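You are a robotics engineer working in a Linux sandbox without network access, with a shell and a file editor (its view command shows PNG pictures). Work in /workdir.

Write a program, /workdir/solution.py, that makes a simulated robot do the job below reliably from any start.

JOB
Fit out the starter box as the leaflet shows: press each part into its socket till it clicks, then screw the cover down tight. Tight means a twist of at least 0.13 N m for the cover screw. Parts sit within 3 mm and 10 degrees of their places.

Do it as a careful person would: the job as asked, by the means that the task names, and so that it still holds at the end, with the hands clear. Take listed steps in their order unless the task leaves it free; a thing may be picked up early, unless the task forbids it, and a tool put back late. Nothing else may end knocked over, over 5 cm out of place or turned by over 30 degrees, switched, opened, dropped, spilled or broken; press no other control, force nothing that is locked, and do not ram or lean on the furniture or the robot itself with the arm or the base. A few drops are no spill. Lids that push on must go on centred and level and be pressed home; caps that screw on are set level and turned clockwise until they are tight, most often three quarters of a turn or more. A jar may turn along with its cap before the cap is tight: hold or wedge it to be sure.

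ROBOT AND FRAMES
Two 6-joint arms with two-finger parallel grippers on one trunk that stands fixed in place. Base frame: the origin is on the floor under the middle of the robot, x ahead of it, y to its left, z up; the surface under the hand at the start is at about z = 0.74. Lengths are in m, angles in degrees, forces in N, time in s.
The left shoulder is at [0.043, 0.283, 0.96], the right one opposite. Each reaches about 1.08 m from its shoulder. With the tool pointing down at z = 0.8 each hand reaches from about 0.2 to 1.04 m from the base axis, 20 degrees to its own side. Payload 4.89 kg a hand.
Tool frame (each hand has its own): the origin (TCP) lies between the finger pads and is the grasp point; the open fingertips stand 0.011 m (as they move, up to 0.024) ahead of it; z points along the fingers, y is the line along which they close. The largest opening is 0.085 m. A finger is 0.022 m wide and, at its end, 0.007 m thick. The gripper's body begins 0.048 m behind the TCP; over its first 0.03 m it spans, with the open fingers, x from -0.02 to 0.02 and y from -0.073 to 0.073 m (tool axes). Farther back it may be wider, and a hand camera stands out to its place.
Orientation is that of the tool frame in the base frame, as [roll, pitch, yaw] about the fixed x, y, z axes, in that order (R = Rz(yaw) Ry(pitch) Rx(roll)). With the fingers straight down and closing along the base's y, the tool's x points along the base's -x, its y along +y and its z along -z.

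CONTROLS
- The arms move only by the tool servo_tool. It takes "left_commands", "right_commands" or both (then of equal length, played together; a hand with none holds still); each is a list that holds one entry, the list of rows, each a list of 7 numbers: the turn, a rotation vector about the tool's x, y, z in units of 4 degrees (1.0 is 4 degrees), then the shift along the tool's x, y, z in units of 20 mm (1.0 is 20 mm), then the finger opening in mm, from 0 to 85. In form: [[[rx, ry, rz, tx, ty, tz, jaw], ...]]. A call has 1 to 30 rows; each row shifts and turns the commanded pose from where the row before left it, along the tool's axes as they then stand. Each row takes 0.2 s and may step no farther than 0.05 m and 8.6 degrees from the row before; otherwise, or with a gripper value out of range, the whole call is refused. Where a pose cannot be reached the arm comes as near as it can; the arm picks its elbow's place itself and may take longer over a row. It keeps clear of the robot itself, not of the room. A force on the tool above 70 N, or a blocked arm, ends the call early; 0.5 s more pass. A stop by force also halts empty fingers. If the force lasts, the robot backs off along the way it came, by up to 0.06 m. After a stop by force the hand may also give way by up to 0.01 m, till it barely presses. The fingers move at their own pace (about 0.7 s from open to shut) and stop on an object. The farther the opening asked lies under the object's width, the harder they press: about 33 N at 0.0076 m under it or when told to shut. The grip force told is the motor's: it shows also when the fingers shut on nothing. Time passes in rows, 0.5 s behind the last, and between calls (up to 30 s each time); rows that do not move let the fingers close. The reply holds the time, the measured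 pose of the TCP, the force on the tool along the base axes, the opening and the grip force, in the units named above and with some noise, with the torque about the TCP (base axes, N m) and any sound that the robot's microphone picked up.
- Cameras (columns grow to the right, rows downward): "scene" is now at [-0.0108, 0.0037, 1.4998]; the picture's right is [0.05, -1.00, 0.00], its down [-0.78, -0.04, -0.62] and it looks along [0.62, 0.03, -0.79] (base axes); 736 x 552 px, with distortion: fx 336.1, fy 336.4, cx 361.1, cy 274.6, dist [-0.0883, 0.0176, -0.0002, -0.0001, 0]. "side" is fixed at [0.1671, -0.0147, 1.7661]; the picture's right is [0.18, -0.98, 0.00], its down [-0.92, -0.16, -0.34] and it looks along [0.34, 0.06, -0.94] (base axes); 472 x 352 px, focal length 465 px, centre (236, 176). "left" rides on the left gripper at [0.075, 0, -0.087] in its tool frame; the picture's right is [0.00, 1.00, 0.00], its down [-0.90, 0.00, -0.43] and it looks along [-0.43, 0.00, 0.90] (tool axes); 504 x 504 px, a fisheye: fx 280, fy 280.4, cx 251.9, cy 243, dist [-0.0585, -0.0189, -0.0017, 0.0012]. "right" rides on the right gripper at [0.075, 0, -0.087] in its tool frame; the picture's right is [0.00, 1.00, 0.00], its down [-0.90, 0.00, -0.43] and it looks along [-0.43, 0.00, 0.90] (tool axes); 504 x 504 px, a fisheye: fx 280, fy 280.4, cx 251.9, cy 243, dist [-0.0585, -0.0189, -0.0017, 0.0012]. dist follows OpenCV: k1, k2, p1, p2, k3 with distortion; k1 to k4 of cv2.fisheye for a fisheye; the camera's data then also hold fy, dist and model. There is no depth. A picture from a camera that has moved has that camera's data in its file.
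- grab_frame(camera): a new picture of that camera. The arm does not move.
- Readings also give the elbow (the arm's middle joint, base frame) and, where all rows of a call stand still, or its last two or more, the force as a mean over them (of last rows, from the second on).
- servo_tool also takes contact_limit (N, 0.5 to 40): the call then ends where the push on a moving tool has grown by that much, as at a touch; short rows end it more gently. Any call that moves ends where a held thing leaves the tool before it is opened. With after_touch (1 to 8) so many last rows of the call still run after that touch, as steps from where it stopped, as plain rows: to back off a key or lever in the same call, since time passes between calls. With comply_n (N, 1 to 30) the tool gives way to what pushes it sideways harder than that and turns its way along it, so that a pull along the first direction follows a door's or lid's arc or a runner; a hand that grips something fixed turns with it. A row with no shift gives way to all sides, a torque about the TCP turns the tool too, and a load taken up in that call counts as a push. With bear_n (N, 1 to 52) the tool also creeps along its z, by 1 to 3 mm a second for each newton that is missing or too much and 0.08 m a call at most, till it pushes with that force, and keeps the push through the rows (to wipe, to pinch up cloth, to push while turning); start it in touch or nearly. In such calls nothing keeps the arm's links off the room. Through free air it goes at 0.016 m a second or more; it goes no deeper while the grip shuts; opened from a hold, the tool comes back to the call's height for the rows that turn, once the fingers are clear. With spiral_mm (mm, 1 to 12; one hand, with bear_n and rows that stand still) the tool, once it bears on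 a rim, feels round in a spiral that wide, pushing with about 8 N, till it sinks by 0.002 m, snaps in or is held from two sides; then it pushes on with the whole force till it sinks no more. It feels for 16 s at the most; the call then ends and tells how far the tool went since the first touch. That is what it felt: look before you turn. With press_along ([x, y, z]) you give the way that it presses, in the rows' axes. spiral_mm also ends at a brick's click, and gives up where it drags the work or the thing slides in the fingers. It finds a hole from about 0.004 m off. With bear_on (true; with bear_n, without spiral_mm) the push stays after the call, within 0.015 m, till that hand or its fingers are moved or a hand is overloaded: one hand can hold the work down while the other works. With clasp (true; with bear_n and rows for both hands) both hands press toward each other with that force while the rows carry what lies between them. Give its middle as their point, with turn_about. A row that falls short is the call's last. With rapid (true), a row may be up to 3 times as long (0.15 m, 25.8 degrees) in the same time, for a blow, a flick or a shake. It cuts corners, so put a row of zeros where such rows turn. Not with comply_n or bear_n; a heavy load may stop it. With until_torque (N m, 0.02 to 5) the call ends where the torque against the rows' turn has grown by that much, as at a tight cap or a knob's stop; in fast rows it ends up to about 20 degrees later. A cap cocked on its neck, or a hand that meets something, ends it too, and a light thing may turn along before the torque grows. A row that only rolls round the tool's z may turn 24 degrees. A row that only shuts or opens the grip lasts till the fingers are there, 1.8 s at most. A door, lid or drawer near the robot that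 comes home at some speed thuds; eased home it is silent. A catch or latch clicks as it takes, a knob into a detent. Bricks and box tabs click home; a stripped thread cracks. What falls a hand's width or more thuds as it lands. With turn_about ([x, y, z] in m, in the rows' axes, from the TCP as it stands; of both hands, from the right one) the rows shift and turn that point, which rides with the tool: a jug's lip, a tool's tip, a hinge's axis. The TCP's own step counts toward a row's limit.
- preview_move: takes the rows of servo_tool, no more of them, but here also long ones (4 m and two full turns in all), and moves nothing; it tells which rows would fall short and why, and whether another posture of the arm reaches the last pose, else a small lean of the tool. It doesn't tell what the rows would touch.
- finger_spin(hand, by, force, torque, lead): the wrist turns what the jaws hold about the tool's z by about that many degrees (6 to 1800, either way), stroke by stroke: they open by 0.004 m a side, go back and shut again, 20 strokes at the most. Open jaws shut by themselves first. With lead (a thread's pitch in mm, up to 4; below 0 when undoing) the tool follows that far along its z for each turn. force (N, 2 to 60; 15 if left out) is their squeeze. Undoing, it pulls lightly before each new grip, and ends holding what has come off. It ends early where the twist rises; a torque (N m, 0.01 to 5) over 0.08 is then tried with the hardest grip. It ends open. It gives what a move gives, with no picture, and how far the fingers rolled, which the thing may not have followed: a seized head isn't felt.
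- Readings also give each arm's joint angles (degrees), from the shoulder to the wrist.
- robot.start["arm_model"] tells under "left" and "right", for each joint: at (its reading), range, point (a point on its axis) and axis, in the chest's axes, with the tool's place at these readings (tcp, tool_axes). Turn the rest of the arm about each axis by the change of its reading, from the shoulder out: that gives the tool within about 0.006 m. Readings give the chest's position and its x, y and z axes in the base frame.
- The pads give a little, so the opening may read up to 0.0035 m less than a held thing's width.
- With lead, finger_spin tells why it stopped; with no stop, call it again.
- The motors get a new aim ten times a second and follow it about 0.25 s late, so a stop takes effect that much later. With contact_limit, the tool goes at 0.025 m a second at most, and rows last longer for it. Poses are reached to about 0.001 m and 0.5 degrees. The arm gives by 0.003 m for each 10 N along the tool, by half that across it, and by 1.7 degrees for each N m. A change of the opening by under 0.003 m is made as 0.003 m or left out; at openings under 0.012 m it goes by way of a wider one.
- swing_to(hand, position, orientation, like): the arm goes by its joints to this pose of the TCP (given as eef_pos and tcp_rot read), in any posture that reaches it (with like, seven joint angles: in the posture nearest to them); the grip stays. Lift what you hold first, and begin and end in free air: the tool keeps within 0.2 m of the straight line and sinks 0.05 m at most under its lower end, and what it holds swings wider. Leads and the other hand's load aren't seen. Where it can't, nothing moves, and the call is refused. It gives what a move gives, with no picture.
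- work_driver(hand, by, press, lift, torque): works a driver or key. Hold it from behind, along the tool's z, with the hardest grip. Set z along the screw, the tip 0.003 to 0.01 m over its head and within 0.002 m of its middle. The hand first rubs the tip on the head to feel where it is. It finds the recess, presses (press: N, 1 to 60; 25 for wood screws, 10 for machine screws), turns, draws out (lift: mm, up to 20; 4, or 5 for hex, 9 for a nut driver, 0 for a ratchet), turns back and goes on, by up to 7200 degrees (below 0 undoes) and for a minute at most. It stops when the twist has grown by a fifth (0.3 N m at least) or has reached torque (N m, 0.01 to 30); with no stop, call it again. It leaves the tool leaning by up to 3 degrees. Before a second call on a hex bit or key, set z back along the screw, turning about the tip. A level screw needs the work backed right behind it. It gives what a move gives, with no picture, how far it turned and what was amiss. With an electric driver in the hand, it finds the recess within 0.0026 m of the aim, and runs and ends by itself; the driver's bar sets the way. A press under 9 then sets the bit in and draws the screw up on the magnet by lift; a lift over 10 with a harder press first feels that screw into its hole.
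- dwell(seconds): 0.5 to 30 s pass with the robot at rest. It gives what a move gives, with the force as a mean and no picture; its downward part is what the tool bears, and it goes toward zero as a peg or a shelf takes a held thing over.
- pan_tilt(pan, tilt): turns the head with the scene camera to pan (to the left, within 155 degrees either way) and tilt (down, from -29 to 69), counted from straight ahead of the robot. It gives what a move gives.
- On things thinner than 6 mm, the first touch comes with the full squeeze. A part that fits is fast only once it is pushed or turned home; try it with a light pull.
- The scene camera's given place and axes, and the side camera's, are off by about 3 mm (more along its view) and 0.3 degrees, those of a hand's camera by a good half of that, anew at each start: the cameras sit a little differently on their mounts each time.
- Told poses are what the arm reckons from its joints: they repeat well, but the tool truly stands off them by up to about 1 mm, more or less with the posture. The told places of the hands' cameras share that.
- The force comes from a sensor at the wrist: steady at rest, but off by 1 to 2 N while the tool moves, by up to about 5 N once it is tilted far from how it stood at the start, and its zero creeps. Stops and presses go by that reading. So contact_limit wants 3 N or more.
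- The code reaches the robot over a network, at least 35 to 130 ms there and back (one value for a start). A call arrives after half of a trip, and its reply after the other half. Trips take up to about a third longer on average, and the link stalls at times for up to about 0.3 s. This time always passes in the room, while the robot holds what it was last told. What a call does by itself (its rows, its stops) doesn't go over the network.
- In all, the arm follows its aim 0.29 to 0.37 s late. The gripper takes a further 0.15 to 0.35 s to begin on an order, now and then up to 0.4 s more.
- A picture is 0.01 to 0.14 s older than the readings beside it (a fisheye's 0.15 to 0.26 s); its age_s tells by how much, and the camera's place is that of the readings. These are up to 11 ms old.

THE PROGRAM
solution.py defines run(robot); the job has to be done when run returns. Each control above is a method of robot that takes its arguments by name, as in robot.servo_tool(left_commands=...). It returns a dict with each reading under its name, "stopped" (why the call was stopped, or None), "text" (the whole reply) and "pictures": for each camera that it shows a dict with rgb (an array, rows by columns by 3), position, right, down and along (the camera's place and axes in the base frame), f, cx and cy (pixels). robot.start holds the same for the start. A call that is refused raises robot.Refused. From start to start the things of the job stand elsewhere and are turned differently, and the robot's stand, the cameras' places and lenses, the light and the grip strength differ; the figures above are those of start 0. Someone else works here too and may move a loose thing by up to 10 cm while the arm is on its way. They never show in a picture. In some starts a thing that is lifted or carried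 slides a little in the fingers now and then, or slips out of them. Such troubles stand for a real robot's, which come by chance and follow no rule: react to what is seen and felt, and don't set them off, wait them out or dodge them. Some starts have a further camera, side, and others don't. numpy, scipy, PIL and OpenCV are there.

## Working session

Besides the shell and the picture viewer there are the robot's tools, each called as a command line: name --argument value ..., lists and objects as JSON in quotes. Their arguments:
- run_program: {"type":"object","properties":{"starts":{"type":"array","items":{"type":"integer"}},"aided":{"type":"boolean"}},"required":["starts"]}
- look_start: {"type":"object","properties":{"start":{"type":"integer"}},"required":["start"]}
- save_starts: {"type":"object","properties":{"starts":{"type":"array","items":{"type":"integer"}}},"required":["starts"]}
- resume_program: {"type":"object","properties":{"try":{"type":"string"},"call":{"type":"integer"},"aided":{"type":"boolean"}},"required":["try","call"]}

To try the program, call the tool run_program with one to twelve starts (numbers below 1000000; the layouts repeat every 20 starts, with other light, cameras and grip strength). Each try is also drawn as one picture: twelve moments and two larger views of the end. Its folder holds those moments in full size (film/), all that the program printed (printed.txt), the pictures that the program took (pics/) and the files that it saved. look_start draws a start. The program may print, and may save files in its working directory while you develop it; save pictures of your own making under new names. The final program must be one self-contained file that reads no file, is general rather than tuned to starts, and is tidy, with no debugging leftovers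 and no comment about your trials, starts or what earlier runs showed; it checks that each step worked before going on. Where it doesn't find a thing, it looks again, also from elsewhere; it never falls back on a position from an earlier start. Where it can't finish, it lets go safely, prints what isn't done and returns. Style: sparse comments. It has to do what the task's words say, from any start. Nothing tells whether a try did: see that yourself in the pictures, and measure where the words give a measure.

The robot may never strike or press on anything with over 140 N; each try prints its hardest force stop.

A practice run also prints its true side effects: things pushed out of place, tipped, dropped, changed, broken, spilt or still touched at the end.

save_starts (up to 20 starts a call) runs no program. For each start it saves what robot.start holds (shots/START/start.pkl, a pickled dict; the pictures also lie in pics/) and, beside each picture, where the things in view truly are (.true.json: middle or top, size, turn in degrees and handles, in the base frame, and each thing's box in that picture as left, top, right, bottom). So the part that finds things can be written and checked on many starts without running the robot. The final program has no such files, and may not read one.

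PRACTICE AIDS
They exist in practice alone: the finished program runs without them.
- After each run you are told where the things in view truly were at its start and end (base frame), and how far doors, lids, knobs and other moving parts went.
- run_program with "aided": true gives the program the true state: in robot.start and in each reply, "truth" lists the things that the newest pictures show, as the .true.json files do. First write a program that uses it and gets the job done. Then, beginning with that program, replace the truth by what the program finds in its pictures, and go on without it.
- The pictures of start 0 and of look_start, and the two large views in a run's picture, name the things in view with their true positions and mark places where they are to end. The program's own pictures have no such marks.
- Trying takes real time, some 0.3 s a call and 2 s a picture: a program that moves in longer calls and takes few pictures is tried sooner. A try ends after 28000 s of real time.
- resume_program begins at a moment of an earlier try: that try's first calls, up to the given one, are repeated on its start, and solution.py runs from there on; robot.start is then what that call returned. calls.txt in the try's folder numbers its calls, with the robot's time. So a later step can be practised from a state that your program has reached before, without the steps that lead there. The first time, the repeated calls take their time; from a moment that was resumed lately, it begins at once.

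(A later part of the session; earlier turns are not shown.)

View /workdir/tmp/a.png

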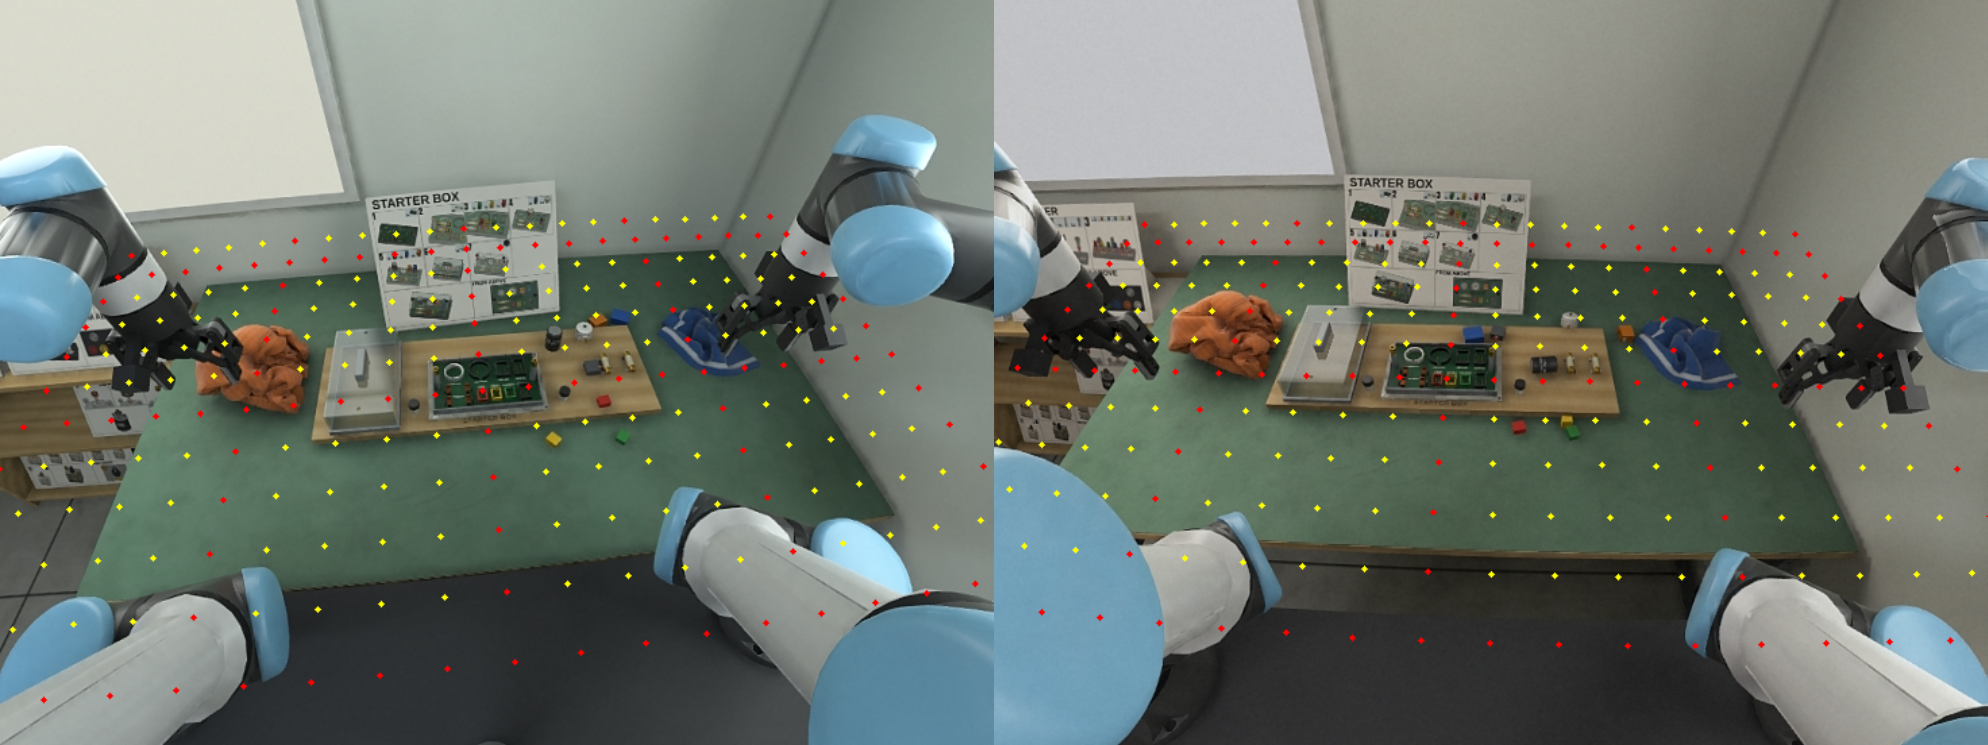

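```bash
cd /workdir && ls -la . src tmp dev data runs && cat src/a_geom.py src/b_model.py
```

```text
.:
total 52
drwxr-xr-x 10 agent agent 4096 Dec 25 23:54 .
drwxr-xr-x 22 root  root  4096 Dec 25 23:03 ..
drwxr-xr-x  2 agent agent 4096 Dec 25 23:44 data
drwxr-xr-x  2 agent agent 4096 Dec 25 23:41 dev
drwxr-xr-x  2 agent agent 4096 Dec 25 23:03 pics
drwxr-xr-x 30 agent agent 4096 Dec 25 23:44 runs
drwxr-xr-x 22 agent agent 4096 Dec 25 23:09 shots
-rw-r--r--  1 agent agent 5059 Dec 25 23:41 solution.py
drwxr-xr-x  2 agent agent 4096 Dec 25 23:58 src
drwxr-xr-x  3 agent agent 4096 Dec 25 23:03 start0
drwxr-xr-x  2 agent agent 4096 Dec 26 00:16 tmp

data:
total 8
drwxr-xr-x  2 agent agent 4096 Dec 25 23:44 .
drwxr-xr-x 10 agent agent 4096 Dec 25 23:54 ..
lrwxrwxrwx  1 agent agent   25 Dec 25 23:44 s0.pkl -> ../runs/010_start0/e7.pkl
lrwxrwxrwx  1 agent agent   25 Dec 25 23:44 s1.pkl -> ../runs/010_start1/e7.pkl
lrwxrwxrwx  1 agent agent   26 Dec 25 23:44 s10.pkl -> ../runs/011_start10/e7.pkl
lrwxrwxrwx  1 agent agent   26 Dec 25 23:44 s11.pkl -> ../runs/011_start11/e7.pkl
lrwxrwxrwx  1 agent agent   26 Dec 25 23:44 s12.pkl -> ../runs/011_start12/e7.pkl
lrwxrwxrwx  1 agent agent   26 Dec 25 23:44 s13.pkl -> ../runs/011_start13/e7.pkl
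lrwxrwxrwx  1 agent agent   26 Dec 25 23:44 s14.pkl -> ../runs/011_start14/e7.pkl
lrwxrwxrwx  1 agent agent   26 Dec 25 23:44 s15.pkl -> ../runs/011_start15/e7.pkl
lrwxrwxrwx  1 agent agent   26 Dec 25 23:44 s16.pkl -> ../runs/011_start16/e7.pkl
lrwxrwxrwx  1 agent agent   26 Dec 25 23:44 s17.pkl -> ../runs/011_start17/e7.pkl
lrwxrwxrwx  1 agent agent   26 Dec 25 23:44 s18.pkl -> ../runs/011_start18/e7.pkl
lrwxrwxrwx  1 agent agent   26 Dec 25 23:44 s19.pkl -> ../runs/011_start19/e7.pkl
lrwxrwxrwx  1 agent agent   25 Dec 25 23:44 s2.pkl -> ../runs/010_start2/e7.pkl
lrwxrwxrwx  1 agent agent   25 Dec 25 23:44 s3.pkl -> ../runs/010_start3/e7.pkl
lrwxrwxrwx  1 agent agent   25 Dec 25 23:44 s4.pkl -> ../runs/010_start4/e7.pkl
lrwxrwxrwx  1 agent agent   25 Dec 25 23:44 s5.pkl -> ../runs/010_start5/e7.pkl
lrwxrwxrwx  1 agent agent   25 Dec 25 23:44 s6.pkl -> ../runs/010_start6/e7.pkl
lrwxrwxrwx  1 agent agent   25 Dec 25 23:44 s7.pkl -> ../runs/010_start7/e7.pkl
lrwxrwxrwx  1 agent agent   25 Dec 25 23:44 s8.pkl -> ../runs/010_start8/e7.pkl
lrwxrwxrwx  1 agent agent   25 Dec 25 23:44 s9.pkl -> ../runs/010_start9/e7.pkl

dev:
total 64
drwxr-xr-x  2 agent agent 4096 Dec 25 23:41 .
drwxr-xr-x 10 agent agent 4096 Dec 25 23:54 ..
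-rw-r--r--  1 agent agent 2197 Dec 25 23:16 ba.py
-rw-r--r--  1 agent agent 2872 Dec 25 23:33 ba2.py
-rw-r--r--  1 agent agent 1417 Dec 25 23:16 cam.py
-rw-r--r--  1 agent agent  988 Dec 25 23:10 e1.py
-rw-r--r--  1 agent agent 1390 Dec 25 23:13 e2.py
-rw-r--r--  1 agent agent 1616 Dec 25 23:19 e3.py
-rw-r--r--  1 agent agent 1601 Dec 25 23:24 e4.py
-rw-r--r--  1 agent agent  946 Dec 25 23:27 e5.py
-rw-r--r--  1 agent agent 2139 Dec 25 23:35 e6.py
-rw-r--r--  1 agent agent 1121 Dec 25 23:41 e7.py
-rw-r--r--  1 agent agent 2172 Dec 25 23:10 lib0.py
-rw-r--r--  1 agent agent 3938 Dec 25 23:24 lib1.py
-rw-r--r--  1 agent agent  539 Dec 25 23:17 s2.py
-rw-r--r--  1 agent agent 1060 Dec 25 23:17 sweep.py

runs:
total 120
drwxr-xr-x 30 agent agent 4096 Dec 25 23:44 .
drwxr-xr-x 10 agent agent 4096 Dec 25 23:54 ..
drwxr-xr-x  4 agent agent 4096 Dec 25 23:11 002_start3
drwxr-xr-x  4 agent agent 4096 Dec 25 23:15 003_start2
drwxr-xr-x  4 agent agent 4096 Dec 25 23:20 004_start4
drwxr-xr-x  4 agent agent 4096 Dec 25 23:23 005_start3
drwxr-xr-x  4 agent agent 4096 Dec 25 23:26 006_start3
drwxr-xr-x  4 agent agent 4096 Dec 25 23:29 007_start2
drwxr-xr-x  4 agent agent 4096 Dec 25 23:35 008_start2
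drwxr-xr-x  4 agent agent 4096 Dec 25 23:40 009_start2
drwxr-xr-x  4 agent agent 4096 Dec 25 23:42 010_start0
drwxr-xr-x  4 agent agent 4096 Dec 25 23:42 010_start1
drwxr-xr-x  4 agent agent 4096 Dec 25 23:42 010_start2
drwxr-xr-x  4 agent agent 4096 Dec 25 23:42 010_start3
drwxr-xr-x  4 agent agent 4096 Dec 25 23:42 010_start4
drwxr-xr-x  4 agent agent 4096 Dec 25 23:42 010_start5
drwxr-xr-x  4 agent agent 4096 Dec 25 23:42 010_start6
drwxr-xr-x  4 agent agent 4096 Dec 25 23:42 010_start7
drwxr-xr-x  4 agent agent 4096 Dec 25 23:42 010_start8
drwxr-xr-x  4 agent agent 4096 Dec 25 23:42 010_start9
drwxr-xr-x  4 agent agent 4096 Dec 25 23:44 011_start10
drwxr-xr-x  4 agent agent 4096 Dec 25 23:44 011_start11
drwxr-xr-x  4 agent agent 4096 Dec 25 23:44 011_start12
drwxr-xr-x  4 agent agent 4096 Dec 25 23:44 011_start13
drwxr-xr-x  4 agent agent 4096 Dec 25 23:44 011_start14
drwxr-xr-x  4 agent agent 4096 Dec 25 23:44 011_start15
drwxr-xr-x  4 agent agent 4096 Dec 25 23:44 011_start16
drwxr-xr-x  4 agent agent 4096 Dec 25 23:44 011_start17
drwxr-xr-x  4 agent agent 4096 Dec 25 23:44 011_start18
drwxr-xr-x  4 agent agent 4096 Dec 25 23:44 011_start19

src:
total 36
drwxr-xr-x  2 agent agent  4096 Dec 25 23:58 .
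drwxr-xr-x 10 agent agent  4096 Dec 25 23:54 ..
-rw-r--r--  1 agent agent  7770 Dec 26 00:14 a_geom.py
-rw-r--r--  1 agent agent  3932 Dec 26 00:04 b_model.py
-rw-r--r--  1 agent agent 11813 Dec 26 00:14 c_vision.py
-rw-r--r--  1 agent agent  3559 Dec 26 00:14 d_find.py

tmp:
total 10992
drwxr-xr-x  2 agent agent    4096 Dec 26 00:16 .
drwxr-xr-x 10 agent agent    4096 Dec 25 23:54 ..
-rw-r--r--  1 agent agent 1603775 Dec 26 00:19 a.png
-rw-r--r--  1 agent agent 1431712 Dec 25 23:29 b.png
-rw-r--r--  1 agent agent     298 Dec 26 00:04 both.sh
-rw-r--r--  1 agent agent 2061236 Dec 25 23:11 c.png
-rw-r--r--  1 agent agent     176 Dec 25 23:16 cal2.npy
-rw-r--r--  1 agent agent     176 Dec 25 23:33 cal2L.npy
-rw-r--r--  1 agent agent   14956 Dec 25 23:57 cals.pkl
-rw-r--r--  1 agent agent    1302 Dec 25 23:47 col.py
-rw-r--r--  1 agent agent 1328500 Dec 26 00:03 colours.pkl
-rw-r--r--  1 agent agent    1303 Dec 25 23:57 common.py
-rw-r--r--  1 agent agent  307092 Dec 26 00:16 g0.png
-rw-r--r--  1 agent agent  292272 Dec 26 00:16 g10.png
-rw-r--r--  1 agent agent    1634 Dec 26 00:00 gt.py
-rw-r--r--  1 agent agent   13830 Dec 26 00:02 gt0.pkl
-rw-r--r--  1 agent agent   13830 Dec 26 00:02 gt10.pkl
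-rw-r--r--  1 agent agent 2669829 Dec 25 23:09 m0.png
-rw-r--r--  1 agent agent 1398136 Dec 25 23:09 m1.png
-rw-r--r--  1 agent agent     624 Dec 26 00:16 o1
-rw-r--r--  1 agent agent     629 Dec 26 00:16 o2
-rw-r--r--  1 agent agent   13488 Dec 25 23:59 poses0.pkl
-rw-r--r--  1 agent agent    1018 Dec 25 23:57 t1.py
-rw-r--r--  1 agent agent    1526 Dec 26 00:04 t2.py
-rw-r--r--  1 agent agent     642 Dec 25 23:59 t3.py
-rw-r--r--  1 agent agent    1262 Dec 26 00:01 t4.py
-rw-r--r--  1 agent agent    1410 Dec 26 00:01 t5.py
-rw-r--r--  1 agent agent    3186 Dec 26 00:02 t6.py
-rw-r--r--  1 agent agent    1343 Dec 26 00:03 t7.py
-rw-r--r--  1 agent agent     879 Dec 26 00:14 t8.py
-rw-r--r--  1 agent agent    1615 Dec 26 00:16 t9.py
-rw-r--r--  1 agent agent     439 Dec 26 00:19 v.py
"""Fit out the starter box: press the parts into their sockets, put the cover on, screw it down.

Lengths are in mm and poses are 4 x 4 matrices in the robot's base frame.
"""
from functools import cache

import cv2
import numpy as np
from scipy.ndimage import gaussian_filter
from scipy.spatial.transform import Rotation

X, Y, Z = np.eye(3)
RNG = np.random.default_rng(1)


# ---------------------------------------------------------------- geometry

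def unit(v):
    return v / (np.linalg.norm(v, axis=-1, keepdims=True) + 1e-12)


def turn(vector):
    """Rotation matrices for rotation vectors in degrees."""
    vector = np.asarray(vector, float)
    return Rotation.from_rotvec(vector.reshape(-1, 3), degrees=True).as_matrix().reshape(vector.shape + (3,))


def angle(a, b):
    return np.degrees(np.arccos(np.clip(((a[..., :3, :3] * b[..., :3, :3]).sum((-1, -2)) - 1) / 2, -1, 1)))


def pose(p=(0, 0, 0), R=np.eye(3)):
    p, R = np.asarray(p, float), np.asarray(R, float)
    T = np.zeros(np.broadcast_shapes(p.shape[:-1], R.shape[:-2]) + (4, 4))
    T[..., :3, :3], T[..., :3, 3], T[..., 3, 3] = R, p, 1
    return T


def spin(vector):
    return pose(R=turn(vector))


def raised(T, height):
    return pose(height * Z) @ T


def nudged(T, step):
    """Shift by step[:3] and turn about the pose's own origin by step[3:], both in base axes."""
    return pose(T[..., :3, 3] + step[..., :3], turn(step[..., 3:]) @ T[..., :3, :3])


def place(T, points):
    return np.asarray(points, float) @ np.swapaxes(T[..., :3, :3], -1, -2) + T[..., None, :3, 3]


def grid(*axes):
    return np.stack(np.meshgrid(*axes, indexing='ij'), -1).reshape(-1, len(axes)).astype(float)


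def mids(length, step):
    n = max(1, int(round(length / step)))
    return (np.arange(n) + 0.5) / n


class Solid:
    """A convex body spanned by stacked rings of corners."""

    def __init__(self, rings, colour):
        self.rings, self.colour = np.array(rings, float), colour
        self.corners = self.rings.reshape(-1, 3)
        r, after = self.rings, np.roll(self.rings, -1, 1)
        side = unit(np.cross(after[1:] - r[:-1], r[1:] - after[:-1]))
        cap = unit(np.cross(r[0, 1] - r[0, 0], r[0, 2] - r[0, 1]))
        self.normals = np.vstack([side.reshape(-1, 3), -cap, cap])
        self.offsets = (self.corners @ self.normals.T).max(0)
        self.low, self.high = self.corners.min(0), self.corners.max(0)
        bands = np.concatenate([[side[0] * 0 - cap], side, [side[0] * 0 + cap]])
        self.edges = np.concatenate([np.stack(e, -2).reshape(-1, 4, 3) for e in (
            (r, after, bands[:-1], bands[1:]), (r[:-1], r[1:], side, np.roll(side, 1, 1)))])
        self.quads = list(np.stack([r[:-1], after[:-1], after[1:], r[1:]], -2).reshape(-1, 4, 3))
        for ring in (r[0, ::-1], r[-1]):
            fan = [np.array([ring.mean(0), a, b, ring.mean(0)]) for a, b in zip(ring, np.roll(ring, -1, 0))]
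            self.quads += [ring] if len(ring) == 4 else fan

    def at(self, T):
        return Solid(place(T, self.rings), self.colour)

    def gap(self, points):
        return (points @ self.normals.T - self.offsets).max(-1)

    def hides(self, points, eye, grow):
        a, b = points @ self.normals.T - self.offsets - grow, self.normals @ eye - self.offsets - grow
        t = a / (a - b + 1e-12)
        return ~((a > 0) & (b > 0)).any(1) & (np.where(a > 0, t, 0).max(1) < np.where(b > 0, t, 1).min(1))

    def skin(self, step):
        """Points all over the surface, and their outward normals scaled by area."""
        points, normals = [], []
        for a, b, c, d in self.quads:
            u, v = grid(mids(np.linalg.norm(b - a), step), mids(np.linalg.norm(c - b), step)).T[..., None]
            points.append(a + u * (b - a) + v * (d - a) + u * v * (a - b + c - d))
            normals.append(np.cross(b - a + v * (a - b + c - d), d - a + u * (a - b + c - d)) / len(u))
        return np.vstack(points), np.vstack(normals)

    def wire(self, step):
        """Points along the edges, each with its stretch of the edge and the normals of its two faces."""
        rows = []
        for a, b, n, m in self.edges:
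            us = mids(np.linalg.norm(b - a), step)
            rows += [(a + u * (b - a), (b - a) / len(us), n, m) for u in us]
        return np.array(rows)


def slab(levels, colour=None, at=(0, 0)):
    """Rectangular solid from (z, length along x, length along y) levels."""
    signs = np.array([[1, -1], [1, 1], [-1, 1], [-1, -1]]) / 2
    return Solid([np.c_[signs * (sx, sy) + at, [z] * 4] for z, sx, sy in levels], colour)


def box(sx, sy, z0, z1, colour=None, at=(0, 0)):
    return slab([(z0, sx, sy), (z1, sx, sy)], colour, at)


def lathe(levels, colour=None, at=(0, 0), n=24):
    """Round solid from (z, radius) levels."""
    a = np.arange(n) * 2 * np.pi / n
    return Solid([np.c_[r * np.cos(a) + at[0], r * np.sin(a) + at[1], [z] * n] for z, r in levels], colour)


def rod(r, z0, z1, colour=None, at=(0, 0), n=24):
    return lathe([(z0, r), (z1, r)], colour, at, n)


class Thing:
    """Solids that move together. Those with a colour are the ones looked for in pictures."""

    def __init__(self, name, solids, T=None):
        self.name, self.solids, self.T = name, solids, T
        self.marks = [s for s in solids if s.colour]
        self.size = max(np.linalg.norm(s.corners, axis=1).max() for s in solids)

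    @cache
    def shell(self):
        return np.vstack([s.skin(max(3, self.size / 15))[0] for s in self.solids] + [s.corners for s in self.solids])

    @cache
    def wire(self, step):
        return np.concatenate([s.wire(step) for s in self.marks])

    @cache
    def patches(self):
        """Each colour with the points and normals of the outer surface that has it."""
        parts = {}
        for solid in self.marks:
            points, normals = solid.skin(max(4.5, np.linalg.norm(solid.high - solid.low) / 16))
            free = np.all([s.gap(points + unit(normals)) > 0 for s in self.solids], 0)
            parts.setdefault(solid.colour, []).append(np.c_[points, normals][free])
        return [(colour, *np.hsplit(np.vstack(rows), 2)) for colour, rows in parts.items()]


def gap(things, points, most=10):
    """How far each point is from the nearest thing (negative inside), up to most."""
    flat = points.reshape(-1, 3)
    out = np.full(len(flat), float(most))
    if len(flat):
        low, high = flat.min(0), flat.max(0)
        for thing in things:
            if np.linalg.norm(thing.T[:3, 3] - np.clip(thing.T[:3, 3], low, high)) > thing.size + most:
                continue
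            local = (flat - thing.T[:3, 3]) @ thing.T[:3, :3]
            first, last = local.min(0) - most, local.max(0) + most
            for s in thing.solids:
                if (s.low < last).all() and (s.high > first).all():
                    near = np.flatnonzero(local[:, 2] < s.high[2] + most)
                    near = near[((local[near] > s.low - most) & (local[near] < s.high + most)).all(1)]
                    out[near] = np.minimum(out[near], s.gap(local[near]))
    return out.reshape(points.shape[:-1])


def hidden(things, points, eye, grow=0.0):
    out = np.zeros(len(points), bool)
    for thing in things if len(points) else ():
        R, p = thing.T[:3, :3], thing.T[:3, 3]
        local, e = (points - p) @ R, (eye - p) @ R
        ray = e - local
        length = (ray * ray).sum(1)
        for s in thing.solids:
            to = (s.low + s.high) / 2 - local
            miss = to - ray * np.clip((to * ray).sum(1) / length, 0, 1)[:, None]
            near = np.flatnonzero(~out & ((miss * miss).sum(1) < (np.linalg.norm(s.high - s.low) / 2 + 2) ** 2))
            if len(near):
                out[near] = s.hides(local[near], e, grow)
    return out


# ---------------------------------------------------------------- the kit
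# The base's and the board's origin is the middle of the base, on the board's top.

TABLE, FLOOR, POST = -17, 12, 72


def socket(sx, sy, rim, colour, at):
    return [box(sx + 6.6, sy + 6.6, FLOOR, rim, colour, at), box(sx + 0.6, sy + 0.6, rim, rim + 0.05, 'pcb', at)]


def ring(r, colour, at):
    return [rod(r + 3.7, FLOOR, 22, colour, at, 32), rod(r + 0.4, 22, 22.05, 'pcb', at, 32)]


def base_solids():
    solids = [box(124, 214, 0, FLOOR, 'pcb'), box(138, 228, 0, FLOOR - 1)]
    for side in (-1, 1):
        solids += [box(3, 220, FLOOR, 22, 'white', (63.5 * side, 0)), box(130, 3, FLOOR, 22, 'white', (0, 108.5 * side)),
                   rod(6.5, FLOOR, POST, None, (0, 98 * side), 12)]
        for x in (-15.2, -44.6):
            solids += [box(21, 9, FLOOR, 26, None, (x, 58 + 19.5 * side)), box(12, 3, FLOOR, 24, None, (x, 58 + 27.3 * side))]
    for y, colour in ((10, 'red'), (-18, 'yellow'), (-46, 'green')):
        solids += socket(20, 14, 20, colour, (-34, y))
    solids += socket(30, 16, 21, 'grey', (-33, -77)) + socket(36, 18, 21, 'grey', (30, -74))
    solids += [box(38.3, 28.6, FLOOR, 21, 'grey', (28, -38))] + ring(17, 'white', (30, 64)) + ring(20, 'grey', (30, 10))
    return solids


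def board_solids():
    solids = [box(240, 700, TABLE, 0, 'wood', (25, 0)), box(900, 1400, TABLE - 30, TABLE, None, (50, 0))]
    solids += [rod(7, 0, 15, None, at, 12) for at in ((-47, 147), (-47, -155))]
    return solids + [box(6, 20, 0, 9, None, (25 + dx, y)) for dx in (-17, 17) for y in (-262, -316)]


def plug(sx, sy, height, colour):
    return slab([(-height / 2, sx - 1.6, sy - 1.6), (0.8 - height / 2, sx, sy), (height / 2, sx, sy)], colour)


class Part(Thing):
    """A loose thing, drawn upright about the middle of its first solid, the body.

    seats: where it may go, in the base's frame. badge: points on the mark at its top end and points beside that mark.
    """

    def __init__(self, name, solids, seats, badge=None, keyed=False):
        super().__init__(name, solids)
        self.body, self.seats, self.badge, self.keyed = Thing(name, solids[:1]), seats, badge, keyed
        self.half, self.round = solids[0].high, len(solids[0].rings[0]) > 4
        self.seated = False


def badge(x, sx, sy, z, beside):
    mark = grid(x + np.linspace(-sx, sx, 7) / 2, np.linspace(-sy, sy, 3) / 2, [z])
    return mark, np.vstack([mark + (*shift, 0) for shift in beside])


def plugs():
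    def part(name, solids, x, y, *more):
        return Part(name, solids, [pose((x, y, FLOOR + solids[0].high[2]))], *more)

    stripe = badge(0, 11, 2, 12, [(0, 4.3), (0, -4.3)])
    nipple = rod(2.5, 20, 32, 'brass', n=8).at(pose((0, 0, -4), turn(-90 * Y)))
    switch = lathe([(-14, 19.2), (-13.2, 19.9), (2, 19.9), (10, 18.4), (14, 14.5)], 'white', n=32)
    can = lathe([(-26, 16.2), (-25.2, 17), (26, 17)], 'black', n=32)
    return [part('green jumper', [plug(20, 14, 24, 'green')], -34, -46, stripe),
            part('yellow jumper', [plug(20, 14, 24, 'yellow')], -34, -18, stripe),
            part('red jumper', [plug(20, 14, 24, 'red')], -34, 10, stripe),
            part('breaker', [plug(30, 16, 30, 'grey'), rod(4, 17, 23, 'red', n=12)], -33, -77),
            part('air switch', [switch, nipple], 30, 10, badge(0, 3, 3, 14, [(0, 9), (0, -9), (9, 0), (-9, 0)]), True),
            part('capacitor', [can], 30, 64, badge(0, 16, 16, 26, [(0, 0)])),
            part('relay', [plug(28, 22, 36, 'orange'), box(3.5, 4, -18, 18, 'orange', (-15.75, 0))], 30, -38,
                 badge(-8.5, 3, 8, 18, [(8.5, 0), (15, 0)]), True),
            part('surge module', [plug(36, 18, 42, 'blue')], 30, -74, badge(0, 6, 7, 21, [(12, 0), (-12, 0)]))]


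LEAFLET = [Solid([[(96, -210, 0), (96, 210, 0), (-96, 210, 0), (-96, -210, 0)],
                  [(96, -210, 265), (96, 210, 265), (89, 210, 265), (89, -210, 265)]], 'white')]
```

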